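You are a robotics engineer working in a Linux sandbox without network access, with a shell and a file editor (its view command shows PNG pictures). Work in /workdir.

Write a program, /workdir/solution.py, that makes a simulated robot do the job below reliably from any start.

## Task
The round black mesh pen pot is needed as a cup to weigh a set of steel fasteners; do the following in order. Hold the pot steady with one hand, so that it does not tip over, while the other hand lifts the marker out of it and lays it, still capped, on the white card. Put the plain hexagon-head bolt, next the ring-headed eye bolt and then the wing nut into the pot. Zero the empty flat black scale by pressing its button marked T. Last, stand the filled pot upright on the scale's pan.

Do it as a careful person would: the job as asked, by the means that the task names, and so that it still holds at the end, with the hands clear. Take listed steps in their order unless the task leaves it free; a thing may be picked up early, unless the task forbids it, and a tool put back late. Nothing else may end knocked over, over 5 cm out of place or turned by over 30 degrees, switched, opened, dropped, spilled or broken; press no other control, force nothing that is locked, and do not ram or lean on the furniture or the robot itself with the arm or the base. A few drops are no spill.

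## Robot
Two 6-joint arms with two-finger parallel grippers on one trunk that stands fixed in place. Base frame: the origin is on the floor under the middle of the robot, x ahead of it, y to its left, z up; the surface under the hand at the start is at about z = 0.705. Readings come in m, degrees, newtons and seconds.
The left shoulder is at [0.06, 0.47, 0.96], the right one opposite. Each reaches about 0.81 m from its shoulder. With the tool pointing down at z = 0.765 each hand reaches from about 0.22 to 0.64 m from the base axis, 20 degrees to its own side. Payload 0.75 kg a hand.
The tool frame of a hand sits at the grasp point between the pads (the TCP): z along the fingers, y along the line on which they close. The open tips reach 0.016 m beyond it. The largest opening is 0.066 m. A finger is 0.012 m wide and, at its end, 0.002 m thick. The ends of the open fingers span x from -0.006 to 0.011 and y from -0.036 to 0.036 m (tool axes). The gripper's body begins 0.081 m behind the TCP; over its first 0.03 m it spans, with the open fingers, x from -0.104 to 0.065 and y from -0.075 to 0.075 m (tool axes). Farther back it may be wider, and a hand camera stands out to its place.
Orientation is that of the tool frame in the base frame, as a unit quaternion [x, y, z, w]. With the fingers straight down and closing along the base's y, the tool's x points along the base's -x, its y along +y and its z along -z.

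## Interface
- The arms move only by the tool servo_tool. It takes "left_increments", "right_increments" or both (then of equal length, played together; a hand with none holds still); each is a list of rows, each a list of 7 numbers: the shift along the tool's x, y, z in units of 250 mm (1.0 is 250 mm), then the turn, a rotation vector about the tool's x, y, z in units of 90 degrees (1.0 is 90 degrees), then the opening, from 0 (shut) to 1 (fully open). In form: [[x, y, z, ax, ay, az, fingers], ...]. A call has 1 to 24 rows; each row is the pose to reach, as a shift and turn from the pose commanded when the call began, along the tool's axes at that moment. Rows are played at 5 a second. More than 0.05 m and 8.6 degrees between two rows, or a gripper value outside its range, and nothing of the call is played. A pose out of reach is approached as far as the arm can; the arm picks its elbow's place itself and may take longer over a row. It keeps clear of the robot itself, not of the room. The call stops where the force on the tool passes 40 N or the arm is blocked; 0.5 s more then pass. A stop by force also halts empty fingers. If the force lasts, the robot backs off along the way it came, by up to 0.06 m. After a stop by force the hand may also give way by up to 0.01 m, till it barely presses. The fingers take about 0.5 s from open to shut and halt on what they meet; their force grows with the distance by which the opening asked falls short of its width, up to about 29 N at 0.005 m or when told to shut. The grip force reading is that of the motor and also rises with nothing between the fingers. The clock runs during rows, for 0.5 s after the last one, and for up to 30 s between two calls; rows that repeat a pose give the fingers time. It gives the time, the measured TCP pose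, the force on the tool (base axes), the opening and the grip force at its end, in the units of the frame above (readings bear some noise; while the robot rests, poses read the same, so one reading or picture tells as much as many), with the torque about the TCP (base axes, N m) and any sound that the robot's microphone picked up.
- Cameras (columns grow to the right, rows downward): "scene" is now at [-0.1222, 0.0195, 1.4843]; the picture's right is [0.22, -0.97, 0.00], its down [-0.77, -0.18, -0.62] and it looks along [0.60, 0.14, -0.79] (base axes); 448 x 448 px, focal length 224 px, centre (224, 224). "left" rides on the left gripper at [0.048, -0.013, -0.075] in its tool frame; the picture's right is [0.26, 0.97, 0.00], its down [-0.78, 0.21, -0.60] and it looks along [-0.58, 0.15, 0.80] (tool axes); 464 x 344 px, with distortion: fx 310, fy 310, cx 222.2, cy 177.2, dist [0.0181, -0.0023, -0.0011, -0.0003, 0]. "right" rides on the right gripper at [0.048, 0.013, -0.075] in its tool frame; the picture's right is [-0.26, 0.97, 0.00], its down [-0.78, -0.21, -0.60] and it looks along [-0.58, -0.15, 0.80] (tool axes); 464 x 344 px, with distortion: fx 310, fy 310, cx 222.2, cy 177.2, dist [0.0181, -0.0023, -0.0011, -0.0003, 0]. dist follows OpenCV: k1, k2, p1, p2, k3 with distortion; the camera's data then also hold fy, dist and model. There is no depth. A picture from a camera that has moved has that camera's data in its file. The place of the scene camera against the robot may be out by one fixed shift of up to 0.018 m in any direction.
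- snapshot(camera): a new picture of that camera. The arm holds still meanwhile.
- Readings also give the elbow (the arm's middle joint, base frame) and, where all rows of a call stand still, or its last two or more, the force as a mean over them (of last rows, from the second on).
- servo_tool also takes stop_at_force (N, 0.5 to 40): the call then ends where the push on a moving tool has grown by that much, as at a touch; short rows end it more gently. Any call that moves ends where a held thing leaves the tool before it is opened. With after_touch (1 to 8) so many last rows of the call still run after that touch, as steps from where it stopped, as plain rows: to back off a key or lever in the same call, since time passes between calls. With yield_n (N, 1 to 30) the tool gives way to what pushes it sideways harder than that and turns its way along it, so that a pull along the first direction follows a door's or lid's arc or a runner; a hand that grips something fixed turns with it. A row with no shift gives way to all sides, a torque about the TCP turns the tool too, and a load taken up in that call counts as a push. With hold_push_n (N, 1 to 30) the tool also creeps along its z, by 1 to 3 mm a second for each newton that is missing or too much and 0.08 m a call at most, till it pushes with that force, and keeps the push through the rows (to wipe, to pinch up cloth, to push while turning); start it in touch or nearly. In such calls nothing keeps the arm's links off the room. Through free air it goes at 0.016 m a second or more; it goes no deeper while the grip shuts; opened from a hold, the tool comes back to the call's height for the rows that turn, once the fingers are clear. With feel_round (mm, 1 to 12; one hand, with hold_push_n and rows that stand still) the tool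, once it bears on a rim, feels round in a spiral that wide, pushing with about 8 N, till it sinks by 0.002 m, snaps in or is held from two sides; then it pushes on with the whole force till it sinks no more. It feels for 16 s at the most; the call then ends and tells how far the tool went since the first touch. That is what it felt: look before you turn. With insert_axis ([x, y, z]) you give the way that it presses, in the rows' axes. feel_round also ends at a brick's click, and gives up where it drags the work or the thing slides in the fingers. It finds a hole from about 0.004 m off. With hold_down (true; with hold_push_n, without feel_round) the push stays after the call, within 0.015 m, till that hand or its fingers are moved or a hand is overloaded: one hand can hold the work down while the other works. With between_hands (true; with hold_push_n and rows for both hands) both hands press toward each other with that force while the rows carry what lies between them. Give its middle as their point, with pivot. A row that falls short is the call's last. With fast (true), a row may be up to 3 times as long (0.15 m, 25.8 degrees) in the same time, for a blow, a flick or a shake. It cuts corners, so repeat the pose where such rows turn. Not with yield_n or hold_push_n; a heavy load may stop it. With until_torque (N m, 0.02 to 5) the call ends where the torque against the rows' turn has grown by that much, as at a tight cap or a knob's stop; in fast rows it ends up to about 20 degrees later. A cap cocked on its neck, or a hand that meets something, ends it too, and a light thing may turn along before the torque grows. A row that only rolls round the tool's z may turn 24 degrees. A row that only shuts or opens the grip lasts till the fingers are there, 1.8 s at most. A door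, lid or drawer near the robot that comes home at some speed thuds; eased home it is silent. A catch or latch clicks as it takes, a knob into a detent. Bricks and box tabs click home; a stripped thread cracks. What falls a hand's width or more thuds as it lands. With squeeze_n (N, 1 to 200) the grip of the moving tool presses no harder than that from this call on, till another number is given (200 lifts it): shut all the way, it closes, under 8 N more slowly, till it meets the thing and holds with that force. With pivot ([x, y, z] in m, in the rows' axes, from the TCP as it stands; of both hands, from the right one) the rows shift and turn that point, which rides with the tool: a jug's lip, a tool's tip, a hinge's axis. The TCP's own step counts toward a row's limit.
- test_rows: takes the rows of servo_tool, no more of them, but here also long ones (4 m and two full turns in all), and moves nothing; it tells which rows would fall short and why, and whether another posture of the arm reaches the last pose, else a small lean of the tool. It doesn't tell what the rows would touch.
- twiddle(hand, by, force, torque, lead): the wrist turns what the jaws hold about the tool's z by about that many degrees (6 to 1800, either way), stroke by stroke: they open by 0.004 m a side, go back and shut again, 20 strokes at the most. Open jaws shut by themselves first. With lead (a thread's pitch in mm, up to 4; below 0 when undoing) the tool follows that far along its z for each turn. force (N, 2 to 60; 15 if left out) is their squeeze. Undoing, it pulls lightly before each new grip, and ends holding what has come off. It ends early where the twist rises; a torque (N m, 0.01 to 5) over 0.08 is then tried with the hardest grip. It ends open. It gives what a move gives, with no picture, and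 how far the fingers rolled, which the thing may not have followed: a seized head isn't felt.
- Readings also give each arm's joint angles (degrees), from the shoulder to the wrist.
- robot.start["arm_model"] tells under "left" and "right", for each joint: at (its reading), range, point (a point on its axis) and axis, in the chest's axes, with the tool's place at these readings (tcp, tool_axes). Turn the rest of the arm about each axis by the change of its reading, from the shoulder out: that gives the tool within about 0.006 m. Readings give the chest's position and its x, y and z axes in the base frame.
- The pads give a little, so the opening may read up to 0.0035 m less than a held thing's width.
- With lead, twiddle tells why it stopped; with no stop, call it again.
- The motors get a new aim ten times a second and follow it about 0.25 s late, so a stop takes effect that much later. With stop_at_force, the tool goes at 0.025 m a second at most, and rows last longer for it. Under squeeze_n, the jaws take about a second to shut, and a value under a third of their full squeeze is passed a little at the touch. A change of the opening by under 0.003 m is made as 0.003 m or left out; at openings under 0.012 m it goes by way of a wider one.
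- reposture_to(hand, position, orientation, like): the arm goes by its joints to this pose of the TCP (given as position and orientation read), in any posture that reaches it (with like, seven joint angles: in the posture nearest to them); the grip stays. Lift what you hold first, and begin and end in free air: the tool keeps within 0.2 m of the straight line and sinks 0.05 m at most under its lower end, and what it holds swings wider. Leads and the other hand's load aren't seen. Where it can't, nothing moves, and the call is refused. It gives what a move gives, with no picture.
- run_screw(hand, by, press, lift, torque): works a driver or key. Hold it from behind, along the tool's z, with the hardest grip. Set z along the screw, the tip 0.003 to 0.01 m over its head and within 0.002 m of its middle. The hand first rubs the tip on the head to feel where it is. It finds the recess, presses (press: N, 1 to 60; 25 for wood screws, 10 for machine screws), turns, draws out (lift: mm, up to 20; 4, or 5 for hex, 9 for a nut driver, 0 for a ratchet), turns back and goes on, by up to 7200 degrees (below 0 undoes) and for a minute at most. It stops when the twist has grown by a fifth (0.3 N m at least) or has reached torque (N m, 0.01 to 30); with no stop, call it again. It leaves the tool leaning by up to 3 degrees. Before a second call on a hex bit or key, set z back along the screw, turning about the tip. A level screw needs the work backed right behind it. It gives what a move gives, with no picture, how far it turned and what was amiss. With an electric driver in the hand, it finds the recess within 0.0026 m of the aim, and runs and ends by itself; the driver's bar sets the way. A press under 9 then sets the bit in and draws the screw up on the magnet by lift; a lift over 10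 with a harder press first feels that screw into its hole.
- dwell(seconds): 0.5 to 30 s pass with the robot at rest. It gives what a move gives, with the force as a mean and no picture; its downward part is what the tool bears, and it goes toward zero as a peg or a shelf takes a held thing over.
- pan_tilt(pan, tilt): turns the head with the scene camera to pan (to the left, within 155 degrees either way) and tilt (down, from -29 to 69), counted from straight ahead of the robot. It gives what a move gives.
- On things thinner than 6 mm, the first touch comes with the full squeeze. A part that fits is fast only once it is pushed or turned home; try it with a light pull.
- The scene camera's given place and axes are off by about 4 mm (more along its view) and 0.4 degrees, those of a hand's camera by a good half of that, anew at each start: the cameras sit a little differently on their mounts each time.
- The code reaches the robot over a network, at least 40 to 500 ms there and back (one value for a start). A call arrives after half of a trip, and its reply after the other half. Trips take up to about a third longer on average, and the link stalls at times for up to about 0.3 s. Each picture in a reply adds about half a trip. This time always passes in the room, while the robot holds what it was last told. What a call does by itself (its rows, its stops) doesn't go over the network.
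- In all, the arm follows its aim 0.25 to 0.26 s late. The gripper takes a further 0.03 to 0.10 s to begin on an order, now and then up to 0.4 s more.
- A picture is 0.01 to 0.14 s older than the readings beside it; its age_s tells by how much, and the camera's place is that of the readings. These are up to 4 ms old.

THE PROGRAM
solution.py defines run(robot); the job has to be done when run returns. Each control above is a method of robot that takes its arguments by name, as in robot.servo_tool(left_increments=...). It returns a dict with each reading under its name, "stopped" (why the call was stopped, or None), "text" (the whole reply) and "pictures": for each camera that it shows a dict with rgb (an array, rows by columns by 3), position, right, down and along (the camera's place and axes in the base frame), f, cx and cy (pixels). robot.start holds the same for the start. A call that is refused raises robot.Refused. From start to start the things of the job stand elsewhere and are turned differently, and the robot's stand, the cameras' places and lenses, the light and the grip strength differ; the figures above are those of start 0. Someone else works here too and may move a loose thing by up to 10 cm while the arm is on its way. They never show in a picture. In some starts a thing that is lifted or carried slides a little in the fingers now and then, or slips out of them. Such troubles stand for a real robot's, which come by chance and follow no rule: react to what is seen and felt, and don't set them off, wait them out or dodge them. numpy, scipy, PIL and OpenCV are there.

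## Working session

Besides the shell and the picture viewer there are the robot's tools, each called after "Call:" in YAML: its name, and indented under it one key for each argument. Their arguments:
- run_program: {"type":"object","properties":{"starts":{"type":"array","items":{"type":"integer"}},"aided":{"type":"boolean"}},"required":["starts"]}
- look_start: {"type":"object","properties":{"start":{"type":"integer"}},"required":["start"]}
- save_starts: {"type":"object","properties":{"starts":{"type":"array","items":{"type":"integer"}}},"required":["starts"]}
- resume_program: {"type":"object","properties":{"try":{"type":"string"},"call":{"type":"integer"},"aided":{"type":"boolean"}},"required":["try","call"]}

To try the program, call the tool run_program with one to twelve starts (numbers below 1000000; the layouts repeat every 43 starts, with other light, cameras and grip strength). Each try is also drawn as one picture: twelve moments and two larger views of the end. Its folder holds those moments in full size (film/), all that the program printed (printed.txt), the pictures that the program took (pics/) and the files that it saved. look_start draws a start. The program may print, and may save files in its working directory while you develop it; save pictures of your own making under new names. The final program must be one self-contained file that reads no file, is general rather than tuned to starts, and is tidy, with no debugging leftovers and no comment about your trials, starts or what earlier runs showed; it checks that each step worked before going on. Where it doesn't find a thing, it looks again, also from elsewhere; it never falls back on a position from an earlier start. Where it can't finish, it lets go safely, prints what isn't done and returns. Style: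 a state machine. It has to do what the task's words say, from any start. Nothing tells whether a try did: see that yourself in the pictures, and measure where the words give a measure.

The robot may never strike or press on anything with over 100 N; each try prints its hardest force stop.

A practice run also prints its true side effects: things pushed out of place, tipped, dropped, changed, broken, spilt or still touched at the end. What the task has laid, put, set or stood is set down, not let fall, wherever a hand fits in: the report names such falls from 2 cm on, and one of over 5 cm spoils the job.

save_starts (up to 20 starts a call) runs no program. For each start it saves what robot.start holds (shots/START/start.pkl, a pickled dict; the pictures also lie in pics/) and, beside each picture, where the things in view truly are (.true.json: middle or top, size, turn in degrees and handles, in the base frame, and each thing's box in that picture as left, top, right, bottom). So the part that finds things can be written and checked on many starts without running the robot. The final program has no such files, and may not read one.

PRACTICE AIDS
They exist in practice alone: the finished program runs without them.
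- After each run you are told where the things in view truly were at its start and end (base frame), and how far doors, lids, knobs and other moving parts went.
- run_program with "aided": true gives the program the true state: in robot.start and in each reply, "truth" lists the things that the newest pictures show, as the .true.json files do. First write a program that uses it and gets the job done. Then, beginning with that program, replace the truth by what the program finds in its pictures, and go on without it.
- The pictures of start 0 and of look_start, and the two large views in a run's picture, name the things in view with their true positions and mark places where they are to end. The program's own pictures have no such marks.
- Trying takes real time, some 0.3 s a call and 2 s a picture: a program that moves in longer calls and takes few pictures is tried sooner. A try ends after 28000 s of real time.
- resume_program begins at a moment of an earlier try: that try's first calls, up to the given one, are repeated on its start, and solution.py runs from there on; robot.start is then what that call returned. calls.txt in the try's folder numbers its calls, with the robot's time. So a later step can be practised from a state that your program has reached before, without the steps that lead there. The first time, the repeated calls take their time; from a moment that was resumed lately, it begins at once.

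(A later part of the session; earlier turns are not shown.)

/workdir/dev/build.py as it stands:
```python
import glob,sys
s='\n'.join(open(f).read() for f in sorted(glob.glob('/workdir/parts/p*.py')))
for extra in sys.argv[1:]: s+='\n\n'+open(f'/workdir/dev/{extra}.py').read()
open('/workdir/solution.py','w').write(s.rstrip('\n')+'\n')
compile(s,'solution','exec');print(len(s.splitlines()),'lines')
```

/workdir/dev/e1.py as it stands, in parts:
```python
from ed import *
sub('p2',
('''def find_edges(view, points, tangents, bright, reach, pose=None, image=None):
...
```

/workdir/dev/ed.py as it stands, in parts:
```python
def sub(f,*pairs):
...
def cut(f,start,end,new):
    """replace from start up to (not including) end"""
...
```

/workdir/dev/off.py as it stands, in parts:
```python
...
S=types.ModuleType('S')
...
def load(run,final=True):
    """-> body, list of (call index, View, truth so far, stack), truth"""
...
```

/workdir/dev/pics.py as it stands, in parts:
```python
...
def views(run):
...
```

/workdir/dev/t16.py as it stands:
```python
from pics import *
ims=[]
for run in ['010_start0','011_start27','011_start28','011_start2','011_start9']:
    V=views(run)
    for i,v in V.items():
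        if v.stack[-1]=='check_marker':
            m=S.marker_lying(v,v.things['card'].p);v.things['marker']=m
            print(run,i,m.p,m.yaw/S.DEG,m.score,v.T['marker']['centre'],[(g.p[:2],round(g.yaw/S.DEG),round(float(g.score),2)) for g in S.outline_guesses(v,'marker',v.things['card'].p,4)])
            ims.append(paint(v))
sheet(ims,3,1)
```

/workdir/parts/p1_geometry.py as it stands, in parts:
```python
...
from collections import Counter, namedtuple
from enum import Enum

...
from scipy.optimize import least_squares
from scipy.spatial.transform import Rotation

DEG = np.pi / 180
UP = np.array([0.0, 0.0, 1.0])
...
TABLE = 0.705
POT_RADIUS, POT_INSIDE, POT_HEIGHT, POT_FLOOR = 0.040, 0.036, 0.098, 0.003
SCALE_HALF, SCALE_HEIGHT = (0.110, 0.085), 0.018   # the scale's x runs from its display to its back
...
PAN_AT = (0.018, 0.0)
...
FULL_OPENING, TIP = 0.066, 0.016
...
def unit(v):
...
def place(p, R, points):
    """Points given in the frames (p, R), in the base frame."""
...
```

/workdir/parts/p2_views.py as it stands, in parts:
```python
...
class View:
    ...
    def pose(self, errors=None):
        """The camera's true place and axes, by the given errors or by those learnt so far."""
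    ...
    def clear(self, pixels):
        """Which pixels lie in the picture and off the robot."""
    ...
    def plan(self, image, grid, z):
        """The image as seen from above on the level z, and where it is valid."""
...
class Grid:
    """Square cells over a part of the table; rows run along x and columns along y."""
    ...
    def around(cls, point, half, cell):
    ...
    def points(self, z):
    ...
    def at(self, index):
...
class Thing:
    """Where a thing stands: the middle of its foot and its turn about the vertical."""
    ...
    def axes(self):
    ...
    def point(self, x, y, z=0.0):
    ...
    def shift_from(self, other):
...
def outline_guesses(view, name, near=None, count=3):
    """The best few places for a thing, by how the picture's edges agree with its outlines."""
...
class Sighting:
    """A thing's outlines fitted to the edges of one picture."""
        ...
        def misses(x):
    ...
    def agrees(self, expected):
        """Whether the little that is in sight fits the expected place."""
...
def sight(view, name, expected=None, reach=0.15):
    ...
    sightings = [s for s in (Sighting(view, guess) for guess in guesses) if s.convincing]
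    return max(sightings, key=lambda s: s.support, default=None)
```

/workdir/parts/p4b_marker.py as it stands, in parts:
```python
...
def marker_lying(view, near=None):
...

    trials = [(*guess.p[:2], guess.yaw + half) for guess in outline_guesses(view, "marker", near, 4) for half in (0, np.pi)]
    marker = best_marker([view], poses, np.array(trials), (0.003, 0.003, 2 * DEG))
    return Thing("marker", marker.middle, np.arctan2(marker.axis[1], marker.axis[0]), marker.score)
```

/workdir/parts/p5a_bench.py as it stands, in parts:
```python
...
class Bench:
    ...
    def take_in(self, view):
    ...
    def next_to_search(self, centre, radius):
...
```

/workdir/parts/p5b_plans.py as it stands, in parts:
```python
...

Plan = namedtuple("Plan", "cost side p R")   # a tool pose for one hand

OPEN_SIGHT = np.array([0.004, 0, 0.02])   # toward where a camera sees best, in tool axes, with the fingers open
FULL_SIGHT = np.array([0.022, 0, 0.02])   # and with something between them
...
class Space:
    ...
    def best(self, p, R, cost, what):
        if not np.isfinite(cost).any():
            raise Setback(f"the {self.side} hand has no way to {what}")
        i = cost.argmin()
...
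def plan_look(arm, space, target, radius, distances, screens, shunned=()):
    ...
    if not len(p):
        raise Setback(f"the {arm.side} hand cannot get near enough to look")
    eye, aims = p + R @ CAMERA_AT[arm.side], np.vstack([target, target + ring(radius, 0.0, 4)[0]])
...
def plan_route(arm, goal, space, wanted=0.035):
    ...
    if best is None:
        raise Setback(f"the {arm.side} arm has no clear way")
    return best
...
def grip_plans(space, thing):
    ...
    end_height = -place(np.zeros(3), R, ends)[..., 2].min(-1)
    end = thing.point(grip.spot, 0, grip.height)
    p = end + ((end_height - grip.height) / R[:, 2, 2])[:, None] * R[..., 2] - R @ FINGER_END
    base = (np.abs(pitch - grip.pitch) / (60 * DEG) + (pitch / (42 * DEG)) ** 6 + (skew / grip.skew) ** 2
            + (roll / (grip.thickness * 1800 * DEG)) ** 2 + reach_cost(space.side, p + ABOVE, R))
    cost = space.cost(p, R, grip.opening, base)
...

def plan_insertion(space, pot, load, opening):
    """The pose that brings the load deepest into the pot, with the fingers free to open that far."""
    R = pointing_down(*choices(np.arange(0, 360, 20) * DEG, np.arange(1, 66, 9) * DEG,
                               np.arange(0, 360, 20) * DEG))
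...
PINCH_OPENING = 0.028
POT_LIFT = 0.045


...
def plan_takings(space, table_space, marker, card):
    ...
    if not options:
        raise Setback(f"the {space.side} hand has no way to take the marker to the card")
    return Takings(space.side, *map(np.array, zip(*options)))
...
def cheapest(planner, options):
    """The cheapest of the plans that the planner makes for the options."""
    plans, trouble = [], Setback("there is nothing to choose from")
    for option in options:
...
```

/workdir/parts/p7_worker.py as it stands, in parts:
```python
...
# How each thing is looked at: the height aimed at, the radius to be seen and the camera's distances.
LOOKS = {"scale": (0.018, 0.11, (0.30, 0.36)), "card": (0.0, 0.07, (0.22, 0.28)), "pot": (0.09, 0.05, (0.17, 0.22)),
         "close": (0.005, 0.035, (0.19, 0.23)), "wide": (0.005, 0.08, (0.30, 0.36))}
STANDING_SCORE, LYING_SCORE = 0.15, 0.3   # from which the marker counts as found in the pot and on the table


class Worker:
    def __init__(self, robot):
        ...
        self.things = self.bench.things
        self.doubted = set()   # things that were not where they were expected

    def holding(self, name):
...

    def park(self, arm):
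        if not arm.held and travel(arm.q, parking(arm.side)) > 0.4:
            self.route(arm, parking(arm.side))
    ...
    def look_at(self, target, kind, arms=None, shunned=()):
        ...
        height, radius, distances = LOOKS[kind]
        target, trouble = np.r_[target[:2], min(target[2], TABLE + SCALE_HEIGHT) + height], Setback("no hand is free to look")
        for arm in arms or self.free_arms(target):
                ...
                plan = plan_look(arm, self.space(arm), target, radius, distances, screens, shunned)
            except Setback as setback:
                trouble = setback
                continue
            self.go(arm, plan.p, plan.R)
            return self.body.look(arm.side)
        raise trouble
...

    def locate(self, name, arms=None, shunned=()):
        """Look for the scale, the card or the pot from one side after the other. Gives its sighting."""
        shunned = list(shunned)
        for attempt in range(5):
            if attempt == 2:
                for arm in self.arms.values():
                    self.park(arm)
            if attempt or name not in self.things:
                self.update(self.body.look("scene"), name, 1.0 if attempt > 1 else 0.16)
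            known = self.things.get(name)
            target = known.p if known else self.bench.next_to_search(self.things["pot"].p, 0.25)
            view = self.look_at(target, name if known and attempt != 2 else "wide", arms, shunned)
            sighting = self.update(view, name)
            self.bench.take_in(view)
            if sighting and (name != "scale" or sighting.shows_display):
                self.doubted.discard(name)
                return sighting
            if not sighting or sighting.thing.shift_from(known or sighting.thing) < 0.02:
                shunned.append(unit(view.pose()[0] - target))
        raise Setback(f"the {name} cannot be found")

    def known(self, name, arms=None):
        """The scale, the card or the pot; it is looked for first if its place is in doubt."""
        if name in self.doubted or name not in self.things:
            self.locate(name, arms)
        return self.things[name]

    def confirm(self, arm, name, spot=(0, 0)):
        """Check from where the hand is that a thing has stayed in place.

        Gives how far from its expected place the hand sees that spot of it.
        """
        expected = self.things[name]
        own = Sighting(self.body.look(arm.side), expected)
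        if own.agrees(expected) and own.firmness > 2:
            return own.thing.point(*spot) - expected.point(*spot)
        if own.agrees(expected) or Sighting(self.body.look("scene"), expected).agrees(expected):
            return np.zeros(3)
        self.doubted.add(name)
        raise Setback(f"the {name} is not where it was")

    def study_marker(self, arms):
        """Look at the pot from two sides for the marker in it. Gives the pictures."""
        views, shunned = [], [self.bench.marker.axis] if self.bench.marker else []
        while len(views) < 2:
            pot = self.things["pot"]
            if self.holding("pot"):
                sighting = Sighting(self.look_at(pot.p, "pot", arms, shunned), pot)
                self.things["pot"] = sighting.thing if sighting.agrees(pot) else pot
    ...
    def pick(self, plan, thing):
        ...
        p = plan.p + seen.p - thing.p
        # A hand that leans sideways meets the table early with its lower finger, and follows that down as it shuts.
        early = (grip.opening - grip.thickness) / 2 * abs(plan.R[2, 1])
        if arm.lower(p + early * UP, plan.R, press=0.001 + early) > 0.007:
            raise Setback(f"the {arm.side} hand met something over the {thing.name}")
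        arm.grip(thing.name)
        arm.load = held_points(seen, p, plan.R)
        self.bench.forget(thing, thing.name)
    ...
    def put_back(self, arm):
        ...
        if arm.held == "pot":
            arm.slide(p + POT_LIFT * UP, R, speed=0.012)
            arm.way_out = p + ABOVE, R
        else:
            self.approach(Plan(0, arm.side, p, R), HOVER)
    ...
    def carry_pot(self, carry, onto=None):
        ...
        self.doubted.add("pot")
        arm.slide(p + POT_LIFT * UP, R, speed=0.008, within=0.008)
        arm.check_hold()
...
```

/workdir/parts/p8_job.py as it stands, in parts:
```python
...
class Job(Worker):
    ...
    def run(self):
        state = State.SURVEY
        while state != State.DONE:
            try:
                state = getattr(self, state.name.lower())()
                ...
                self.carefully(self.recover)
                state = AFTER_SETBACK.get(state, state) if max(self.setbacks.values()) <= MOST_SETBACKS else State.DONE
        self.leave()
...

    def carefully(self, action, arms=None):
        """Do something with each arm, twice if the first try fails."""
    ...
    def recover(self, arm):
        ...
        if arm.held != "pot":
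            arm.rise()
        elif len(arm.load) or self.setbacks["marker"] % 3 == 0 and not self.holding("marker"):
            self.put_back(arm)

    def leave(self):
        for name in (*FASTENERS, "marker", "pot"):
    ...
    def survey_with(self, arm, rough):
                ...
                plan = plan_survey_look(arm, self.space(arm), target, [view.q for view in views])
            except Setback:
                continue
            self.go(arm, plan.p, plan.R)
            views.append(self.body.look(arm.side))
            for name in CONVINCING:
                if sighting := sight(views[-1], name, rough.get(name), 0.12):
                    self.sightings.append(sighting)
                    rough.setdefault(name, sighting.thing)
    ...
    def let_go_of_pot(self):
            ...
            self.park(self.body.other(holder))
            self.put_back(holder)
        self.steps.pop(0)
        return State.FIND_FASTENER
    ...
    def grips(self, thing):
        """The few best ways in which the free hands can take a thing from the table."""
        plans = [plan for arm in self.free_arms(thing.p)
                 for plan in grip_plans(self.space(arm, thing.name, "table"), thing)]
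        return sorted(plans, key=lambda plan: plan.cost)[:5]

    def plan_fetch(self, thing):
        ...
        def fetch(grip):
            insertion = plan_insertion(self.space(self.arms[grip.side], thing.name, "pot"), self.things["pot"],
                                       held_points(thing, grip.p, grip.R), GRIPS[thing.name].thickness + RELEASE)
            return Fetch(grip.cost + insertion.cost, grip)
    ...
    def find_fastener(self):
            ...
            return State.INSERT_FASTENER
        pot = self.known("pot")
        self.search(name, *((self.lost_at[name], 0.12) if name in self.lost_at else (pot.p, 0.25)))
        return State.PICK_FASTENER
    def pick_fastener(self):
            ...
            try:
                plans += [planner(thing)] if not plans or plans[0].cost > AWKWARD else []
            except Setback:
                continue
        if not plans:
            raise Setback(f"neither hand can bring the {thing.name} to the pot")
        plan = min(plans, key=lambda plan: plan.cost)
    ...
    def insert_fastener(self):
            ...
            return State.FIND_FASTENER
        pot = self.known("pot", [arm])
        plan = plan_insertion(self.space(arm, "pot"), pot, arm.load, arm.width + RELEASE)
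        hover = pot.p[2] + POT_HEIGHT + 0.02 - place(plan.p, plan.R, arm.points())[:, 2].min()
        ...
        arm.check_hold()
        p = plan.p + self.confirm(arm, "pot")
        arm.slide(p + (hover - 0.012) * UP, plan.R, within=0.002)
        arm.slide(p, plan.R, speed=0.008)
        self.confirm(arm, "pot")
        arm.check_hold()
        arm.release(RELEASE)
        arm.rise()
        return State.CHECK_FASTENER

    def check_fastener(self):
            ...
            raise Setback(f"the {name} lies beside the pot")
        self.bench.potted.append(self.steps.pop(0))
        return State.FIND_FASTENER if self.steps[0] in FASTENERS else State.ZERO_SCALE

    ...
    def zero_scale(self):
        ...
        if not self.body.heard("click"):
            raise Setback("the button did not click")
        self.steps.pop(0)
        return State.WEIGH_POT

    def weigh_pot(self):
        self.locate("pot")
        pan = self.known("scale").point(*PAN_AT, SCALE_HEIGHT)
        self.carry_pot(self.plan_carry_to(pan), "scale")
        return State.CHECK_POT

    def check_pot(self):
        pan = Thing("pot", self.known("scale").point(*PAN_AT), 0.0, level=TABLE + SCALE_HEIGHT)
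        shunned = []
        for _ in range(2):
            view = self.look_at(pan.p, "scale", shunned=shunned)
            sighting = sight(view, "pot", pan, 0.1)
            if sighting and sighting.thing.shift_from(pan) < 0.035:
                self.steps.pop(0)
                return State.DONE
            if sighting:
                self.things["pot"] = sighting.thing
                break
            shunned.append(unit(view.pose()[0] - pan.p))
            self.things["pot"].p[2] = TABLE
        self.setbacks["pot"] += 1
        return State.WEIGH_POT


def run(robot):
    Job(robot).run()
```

View /workdir/dev/s.png

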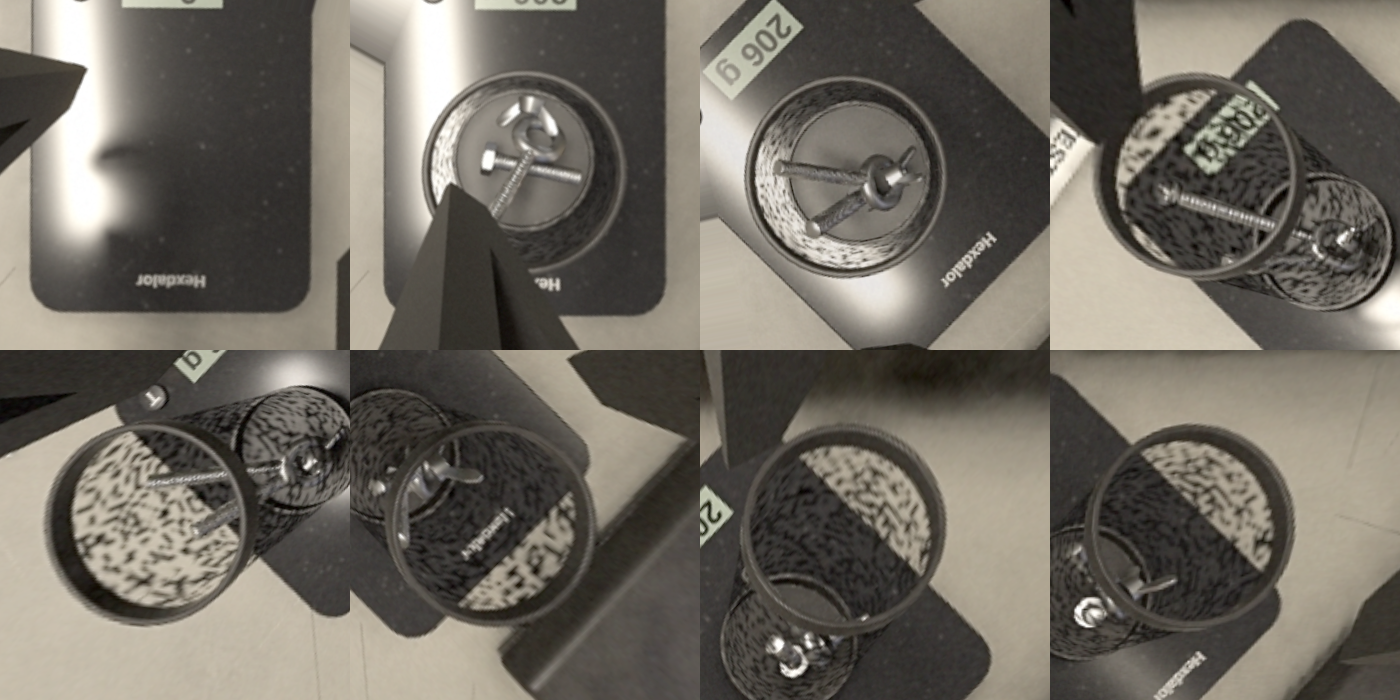

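```bash
cd /workdir/dev && cat > e2.py <<'E'
from ed import *
import re
src=open('e1.py').read()
pairs=[]
def grab(f,*p):pairs.extend(p)
exec(src.replace('from ed import *','').replace("sub('p2',","grab('p2',"))
sub('p2',*[(b,a) for a,b in pairs[:-1]][::-1])
sub('p2',('''    return max(sightings, key=lambda s: s.support, default=None)
''','''    return max(sightings, key=lambda s: s.support, default=None)


def pot_on_scale(view, pan):
    """On the scale the pot is dark against dark. It is found by the fine round lines of its rim."""
    grid = Grid.around(pan, 0.13, 0.001)
    top, valid = view.plan(view.shade, grid, pan[2] + POT_HEIGHT)
    fine = cv2.GaussianBlur(top, (0, 0), 0.6) - cv2.GaussianBlur(top, (0, 0), 2.0)
    slope = cv2.Sobel(fine, -1, 0, 1) + 1j * cv2.Sobel(fine, -1, 1, 0)
    lines = gaussian_filter(slope ** 2, 1.0) / (gaussian_filter(np.abs(slope) ** 2, 1.0) + 0.02 ** 2) * valid
    spokes = (grid.points(0.0) - pan) @ (1, 1j, 0)
    rim = (np.abs(np.abs(spokes) - POT_RADIUS + 0.001) < 0.002) * np.exp(2j * np.angle(spokes))
    score = fftconvolve(lines, np.conj(rim), "same").real / np.abs(rim).sum()
    i = np.unravel_index(score.argmax(), score.shape)
    return Thing("pot", grid.at(i), 0.0, score[i], pan[2])
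'''))
sub('p1',('from scipy.spatial','from scipy.signal import fftconvolve\nfrom scipy.spatial'))
E
python3 e2.py && cat > t18.py <<'E'
from pics import *
for run in sys.argv[1:]:
    V=views(run)
    for i,v in V.items():
        if v.stack[-1] in('check_pot','zero_scale') or (v.stack[-1]=='weigh_pot' and v.camera.name!='scene'):
            pan=v.things['scale'].point(*S.PAN_AT,S.SCALE_HEIGHT)
            t=S.pot_on_scale(v,pan)
            print(run,i,v.stack[-1],np.round((t.p-pan)[:2]*1e3),round(float(t.score),2),'steep %.2f'%S.unit(v.pose()[0]-pan)[2])
E
python3 t18.py 010_start0 011_start28
```

```text
010_start0 171 zero_scale [ 21. -18.] 0.31 steep 1.00
010_start0 175 zero_scale [-115.   17.] 0.09 steep 0.67
010_start0 186 weigh_pot [ -26. -117.] 0.06 steep 0.75
010_start0 189 weigh_pot [ -90. -125.] 0.02 steep 0.77
010_start0 192 weigh_pot [ -64. -114.] 0.28 steep 0.54
010_start0 198 weigh_pot [  15. -110.] 0.11 steep 0.72
010_start0 208 weigh_pot [ 11. 102.] 0.3 steep 0.97
010_start0 222 check_pot [-2. -1.] 0.74 steep 1.00
011_start28 206 zero_scale [-2. 27.] 0.32 steep 1.00
011_start28 210 zero_scale [-63. -57.] 0.1 steep 0.75
011_start28 220 weigh_pot [-130. -130.] 0.0 steep 0.60
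011_start28 224 weigh_pot [-130. -130.] 0.0 steep 0.53
011_start28 238 weigh_pot [-48. -19.] 0.18 steep 0.99
011_start28 249 check_pot [  0. -12.] 0.97 steep 1.00
011_start28 251 check_pot [  1. -10.] 0.71 steep 0.86
011_start28 253 weigh_pot [  0. -10.] 0.85 steep 1.00
011_start28 256 weigh_pot [  1. -11.] 0.87 steep 0.92
011_start28 260 weigh_pot [ -1. -10.] 0.91 steep 0.83
011_start28 263 weigh_pot [ -2. -13.] 0.76 steep 0.92
011_start28 266 weigh_pot [  1. -14.] 0.71 steep 0.93
011_start28 268 check_pot [  0. -12.] 0.96 steep 1.00
011_start28 270 check_pot [ -1. -14.] 0.83 steep 0.86
011_start28 272 weigh_pot [  1. -11.] 0.86 steep 1.00
011_start28 275 weigh_pot [  0. -14.] 0.8 steep 0.93
011_start28 279 weigh_pot [ -1. -10.] 0.9 steep 0.82
011_start28 282 weigh_pot [  1. -11.] 0.85 steep 0.92
011_start28 285 weigh_pot [  0. -11.] 0.41 steep 0.98
011_start28 287 check_pot [  0. -12.] 0.96 steep 1.00
011_start28 289 check_pot [  2. -12.] 0.79 steep 0.86
011_start28 291 weigh_pot [  0. -10.] 0.74 steep 0.98
011_start28 294 weigh_pot [ -1. -12.] 0.54 steep 0.92
011_start28 298 weigh_pot [ -2. -10.] 0.9 steep 0.74
011_start28 301 weigh_pot [  0. -11.] 0.69 steep 0.92
011_start28 304 weigh_pot [  1. -10.] 0.4 steep 0.98
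011_start28 306 check_pot [  0. -13.] 0.97 steep 1.00
011_start28 308 check_pot [  1. -14.] 0.83 steep 0.85
```

```bash
cd /workdir/dev && cat > e3.py <<'E'
from ed import *
sub('p4b',('''    trials = [(*guess.p[:2], guess.yaw + half) for guess in outline_guesses(view, "marker", near, 4) for half in (0, np.pi)]
''','''    trials = [(*guess.point(along, 0)[:2], guess.yaw + half) for guess in outline_guesses(view, "marker", near, 4)
              for half in (0, np.pi) for along in np.arange(-0.03, 0.031, 0.003)]
'''))
sub('p5b',
('OPEN_SIGHT = np.array([0.004, 0, 0.02])   #','OPEN_SIGHT = np.array([-0.006, 0, 0.02])  #'),
('''    end = thing.point(grip.spot, 0, grip.height)
''','''    # With the head behind the fingers the grip is nearer to it, so that more of the shank goes ahead.
    end = thing.point(0, 0, grip.height) + np.outer(np.minimum(grip.spot, np.where(pitch < 0, 0.008, 1)), thing.axes[:, 0])
'''),
('(roll / (grip.thickness * 1800 * DEG)) ** 2','(roll / (grip.thickness * 1500 * DEG)) ** 2'),
('''def plan_insertion(space, pot, load, opening):
    """The pose that brings the load deepest into the pot, with the fingers free to open that far."""
''','''def letting_go(load, width):
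    """The opening at which all of the load that lies behind the fingertips can fall past them."""
    return max(width + RELEASE, 2 * np.abs(load[load[:, 2] < TIP - 0.01, 1]).max(initial=0) + RELEASE / 2)


def plan_insertion(space, pot, load, width):
    """The pose that brings the load deepest into the pot, with the fingers free to let go of it."""
    opening = letting_go(load, width)
'''),
('POT_LIFT = 0.045\n','POT_TRAVEL = TABLE + 0.046   # the level on which the pot is carried\n'),
)
sub('p7',
('"scale": (0.018, 0.11, (0.30, 0.36)), "card": (0.0, 0.07, (0.22, 0.28))','"scale": (0.018, 0.11, (0.32, 0.38)), "card": (0.0, 0.07, (0.24, 0.29))'),
('''STANDING_SCORE, LYING_SCORE = 0.15, 0.3   # from which the marker counts as found in the pot and on the table
''','''STANDING_SCORE, LYING_SCORE = 0.15, 0.3   # from which the marker counts as found in the pot and on the table
RIM_SCORE = 0.55                          # and the pot on the scale
'''),
('''        self.doubted = set()   # things that were not where they were expected
''','''        self.doubted = set()   # things that have to be looked for before they are used
        self.alarms = {}       # where things were expected and not seen, in the present step
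'''),
('''    def park(self, arm):
        if not arm.held and travel''','''    def park(self, arm, loaded=False):
        if (not arm.held or loaded and arm.held != "pot") and travel'''),
)
cut('p7','    def locate(','    def known(','''    def locate(self, name, arms=None, shunned=()):
        """Look for the scale, the card or the pot from one side after the other. Gives its sighting.

        After two looks in vain the arms clear the scene camera's view, and what that shows will do.
        """
        shunned = list(shunned)
        for attempt in range(5):
            for arm in self.arms.values() if attempt == 2 else ():
                self.park(arm, loaded=True)
            afar = None
            if attempt or name not in self.things:
                afar = self.update(self.body.look("scene"), name, 1.0 if attempt > 1 else 0.16)
            known, sighting = self.things.get(name), None
            target = known.p if known else self.bench.next_to_search(self.things["pot"].p, 0.25)
            with suppress(NoWay):
                view = self.look_at(target, name if known and attempt != 3 else "wide", arms, shunned)
                sighting = self.update(view, name)
                self.bench.take_in(view)
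                if not sighting or sighting.thing.shift_from(known or sighting.thing) < 0.02:
                    shunned.append(unit(view.pose()[0] - target))
            sighting = sighting or (afar if attempt > 1 else None)
            if sighting and (name != "scale" or sighting.shows_display or attempt > 2):
                self.doubted.discard(name)
                return sighting
        raise Setback(f"the {name} cannot be found")

''')
sub('p7',
('''        self.doubted.add(name)
        raise Setback(f"the {name} is not where it was")
''','''        if name in self.alarms and self.alarms[name].shift_from(expected) < 0.008:
            return np.zeros(3)   # it cannot be seen from here, but has just been found in this place again
        self.alarms[name] = expected
        self.doubted.add(name)
        raise Setback(f"the {name} is not seen in its place")
'''),
('''        # A hand that leans sideways meets the table early with its lower finger, and follows that down as it shuts.
        early = (grip.opening - grip.thickness) / 2 * abs(plan.R[2, 1])
        if arm.lower(p + early * UP, plan.R, press=0.001 + early) > 0.007:
            raise Setback(f"the {arm.side} hand met something over the {thing.name}")
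        arm.grip(thing.name)
''','''        self.misses[thing.name, arm.side] += 1
        # A hand that leans sideways meets the table early with its lower finger, so it shuts in two stages.
        roll = abs(plan.R[2, 1])
        for opening, above in ((grip.opening, 0.008), (grip.thickness + 0.007, 0.0))[:1 + (roll > 0.15)]:
            if opening != arm.order:
                arm.set_fingers(opening)
            if arm.lower(p + (opening - grip.thickness) / 2 * roll * UP, plan.R, above) > 0.007:
                raise Setback(f"the {arm.side} hand met something over the {thing.name}")
        arm.grip(thing.name)
'''),
('''        arm.rise()
        arm.check_hold()

    def set_down''','''        arm.rise()
        arm.check_hold()
        self.misses[thing.name, arm.side] -= 1

    def set_down'''),
('''        self.alarms = {} ''','''        self.misses = Counter()   # of grips, by thing and hand
        self.alarms = {} '''),
('arm.slide(p + POT_LIFT * UP, R, speed=0.012)\n            arm.way_out','arm.slide(p + (POT_TRAVEL - self.things["pot"].p[2]) * UP, R, speed=0.012)\n            arm.way_out'),
('arm.slide(p + POT_LIFT * UP, R, speed=0.008, within=0.008)','arm.slide(p + (POT_TRAVEL - pot.p[2]) * UP, R, speed=0.008, within=0.005)'),
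('''        arm.slide(p + POT_LIFT * UP, R, speed=0.012)
        arm.check_hold()
''','''        arm.slide(p + (POT_TRAVEL - carry.foot[2]) * UP, R, speed=0.012)
        arm.check_hold()
'''),
('''            except Setback as setback:
                trouble = setback
                continue
            self.go(arm, plan.p, plan.R)
''','''                self.go(arm, plan.p, plan.R)
            except NoWay as setback:
                trouble = setback
                continue
'''),
('''Setback("no hand is free to look")''','''NoWay("no hand is free to look")'''),
('''            except Setback:
                sides.append(UP)''','''            except NoWay:
                sides.append(UP)'''),
)
sub('p5b',
('''Plan = namedtuple''','''class NoWay(Setback):
    """No plan was found."""


Plan = namedtuple'''),
('raise Setback(f"the {self.side} hand has no way to {what}")','raise NoWay(f"the {self.side} hand has no way to {what}")'),
('raise Setback(f"the {arm.side} hand cannot get near','raise NoWay(f"the {arm.side} hand cannot get near'),
('raise Setback(f"the {arm.side} arm has no clear way','raise NoWay(f"the {arm.side} arm has no clear way'),
('raise Setback(f"the {space.side} hand has no way to take','raise NoWay(f"the {space.side} hand has no way to take'),
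('[], Setback("there is nothing','[], NoWay("there is nothing'),
('except Setback as setback:','except NoWay as setback:'),
)
sub('p1',('from enum import','from contextlib import suppress\nfrom enum import'))
sub('p8',
('''        while state != State.DONE:
''','''        while state != State.DONE and self.setbacks[self.steps[0]] <= MOST_SETBACKS:
'''),
('''state = AFTER_SETBACK.get(state, state) if max(self.setbacks.values()) <= MOST_SETBACKS else State.DONE''','state = AFTER_SETBACK.get(state, state)'),
('''    def carefully(''','''    def finish_step(self):
        self.steps.pop(0)
        self.alarms.clear()

    def carefully('''),
('''            self.put_back(holder)
        self.steps.pop(0)''','''            self.put_back(holder)
        self.finish_step()'''),
('''        self.bench.potted.append(self.steps.pop(0))
''','''        self.bench.potted.append(name)
        self.finish_step()
'''),
('''            raise Setback("the button did not click")
        self.steps.pop(0)''','''            raise Setback("the button did not click")
        self.finish_step()'''),
('''        plans = [plan for arm in self.free_arms(thing.p)
                 for plan in grip_plans(self.space(arm, thing.name, "table"), thing)]
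''','''        plans = [plan._replace(cost=plan.cost + 3 * self.misses[thing.name, arm.side])
                 for arm in self.free_arms(thing.p) for plan in grip_plans(self.space(arm, thing.name, "table"), thing)]
'''),
('GRIPS[thing.name].thickness + RELEASE)','GRIPS[thing.name].thickness)'),
('''        pot = self.known("pot", [arm])
        plan = plan_insertion(self.space(arm, "pot"), pot, arm.load, arm.width + RELEASE)''','''        pot = self.known("pot")
        plan = plan_insertion(self.space(arm, "pot"), pot, arm.load, arm.width)'''),
('''        arm.release(RELEASE)
        arm.rise()
        return State.CHECK_FASTENER''','''        arm.release(letting_go(arm.load, arm.width) - arm.width)
        arm.rise()
        return State.CHECK_FASTENER'''),
('''            except Setback:
                continue
            self.go(arm, plan.p, plan.R)
''','''                self.go(arm, plan.p, plan.R)
            except NoWay:
                continue
'''),
('''            try:
                plans += [planner(thing)] if not plans or plans[0].cost > AWKWARD else []
            except Setback:
                continue
''','''            with suppress(NoWay):
                plans += [planner(thing)] if not plans or plans[0].cost > AWKWARD else []
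'''),
)
cut('p8','    def weigh_pot(','def run(robot)','''    def weigh_pot(self):
        if self.things["pot"].p[2] == TABLE:
            self.locate("pot")
        pan = self.known("scale").point(*PAN_AT, SCALE_HEIGHT)
        self.carry_pot(self.plan_carry_to(pan), "scale")
        return State.CHECK_POT

    def check_pot(self):
        shunned = []
        for _ in range(2):
            view = self.look_at(self.known("scale").p, "scale", shunned=shunned)
            self.update(view, "scale")
            scale = self.things["scale"]
            pan = scale.point(*PAN_AT, SCALE_HEIGHT)
            pot = pot_on_scale(view, pan)
            if pot.score >= RIM_SCORE and np.all(np.abs((pot.p - scale.p) @ scale.axes)[:2] < SCALE_HALF):
                self.things["pot"] = pot
                break
            shunned.append(unit(view.pose()[0] - pan))
        else:
            self.things["pot"] = Thing("pot", self.things["pot"].p, 0.0)
        if self.things["pot"] is not pot or np.linalg.norm(pot.p - pan) > 0.035:
            self.setbacks["pot"] += 1
            return State.WEIGH_POT
        self.finish_step()
        return State.DONE


''')
E
python3 e3.py && python3 build.py harness && python3 t16.py | cut -c1-120; grep -n POT_LIFT ../parts/*
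```

```text
2202 lines
010_start0 78 [0.242 0.071 0.705] -72.65864748101217 0.4239295340582986 [0.238, 0.074, 0.716] [(array([0.248, 0.053]), 1
011_start27 79 [0.375 0.125 0.705] -80.2851347319719 0.44743468847117 [0.38, 0.122, 0.716] [(array([0.377, 0.107]), 100,
011_start28 82 [0.254 0.002 0.705] -34.589576951072715 0.42531908672644503 [0.251, 0.0, 0.716] [(array([ 0.27 , -0.009])
011_start2 77 [ 0.267 -0.161  0.705] 95.76934254504198 0.4116580568702254 [0.271, -0.163, 0.716] [(array([ 0.269, -0.156
011_start9 76 [0.278 0.005 0.705] 76.42844275056146 0.4214428219423391 [0.277, 0.002, 0.716] [(array([0.283, 0.023]), 76
```

```bash
cd /workdir/dev && cat > e4.py <<'E'
from ed import *
cut('p7','    def confirm(','    def study_marker','''    def confirm(self, arm, name, spot=(0, 0)):
        """Check from where the hand is that a thing has stayed in place.

        Gives how far from its expected place the hand sees that spot of it.
        """
        expected = self.things[name]
        own = Sighting(self.body.look(arm.side), expected)
        if own.agrees(expected) and own.firmness > 2:
            return own.thing.point(*spot) - expected.point(*spot)
        if not own.agrees(expected) and not Sighting(self.body.look("scene"), expected).agrees(expected):
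            self.raise_alarm(name)
        return np.zeros(3)

    def raise_alarm(self, name):
        """Have a thing looked for anew, unless that has been done and it was found in this very place."""
        if name not in self.alarms or self.alarms[name].shift_from(self.things[name]) > 0.008:
            self.alarms[name] = self.things[name]
            self.doubted.add(name)
            raise Setback(f"the {name} is not seen in its place")

''')
sub('p8',('''        self.confirm(arm, "pot")
        arm.check_hold()
''','''        last_look = Sighting(self.body.look("scene"), pot)
        if last_look.in_sight >= 8 and last_look.support < 0:
            self.raise_alarm("pot")
        arm.check_hold()
'''))
E
python3 e4.py && python3 build.py harness
```

```text
2207 lines
```

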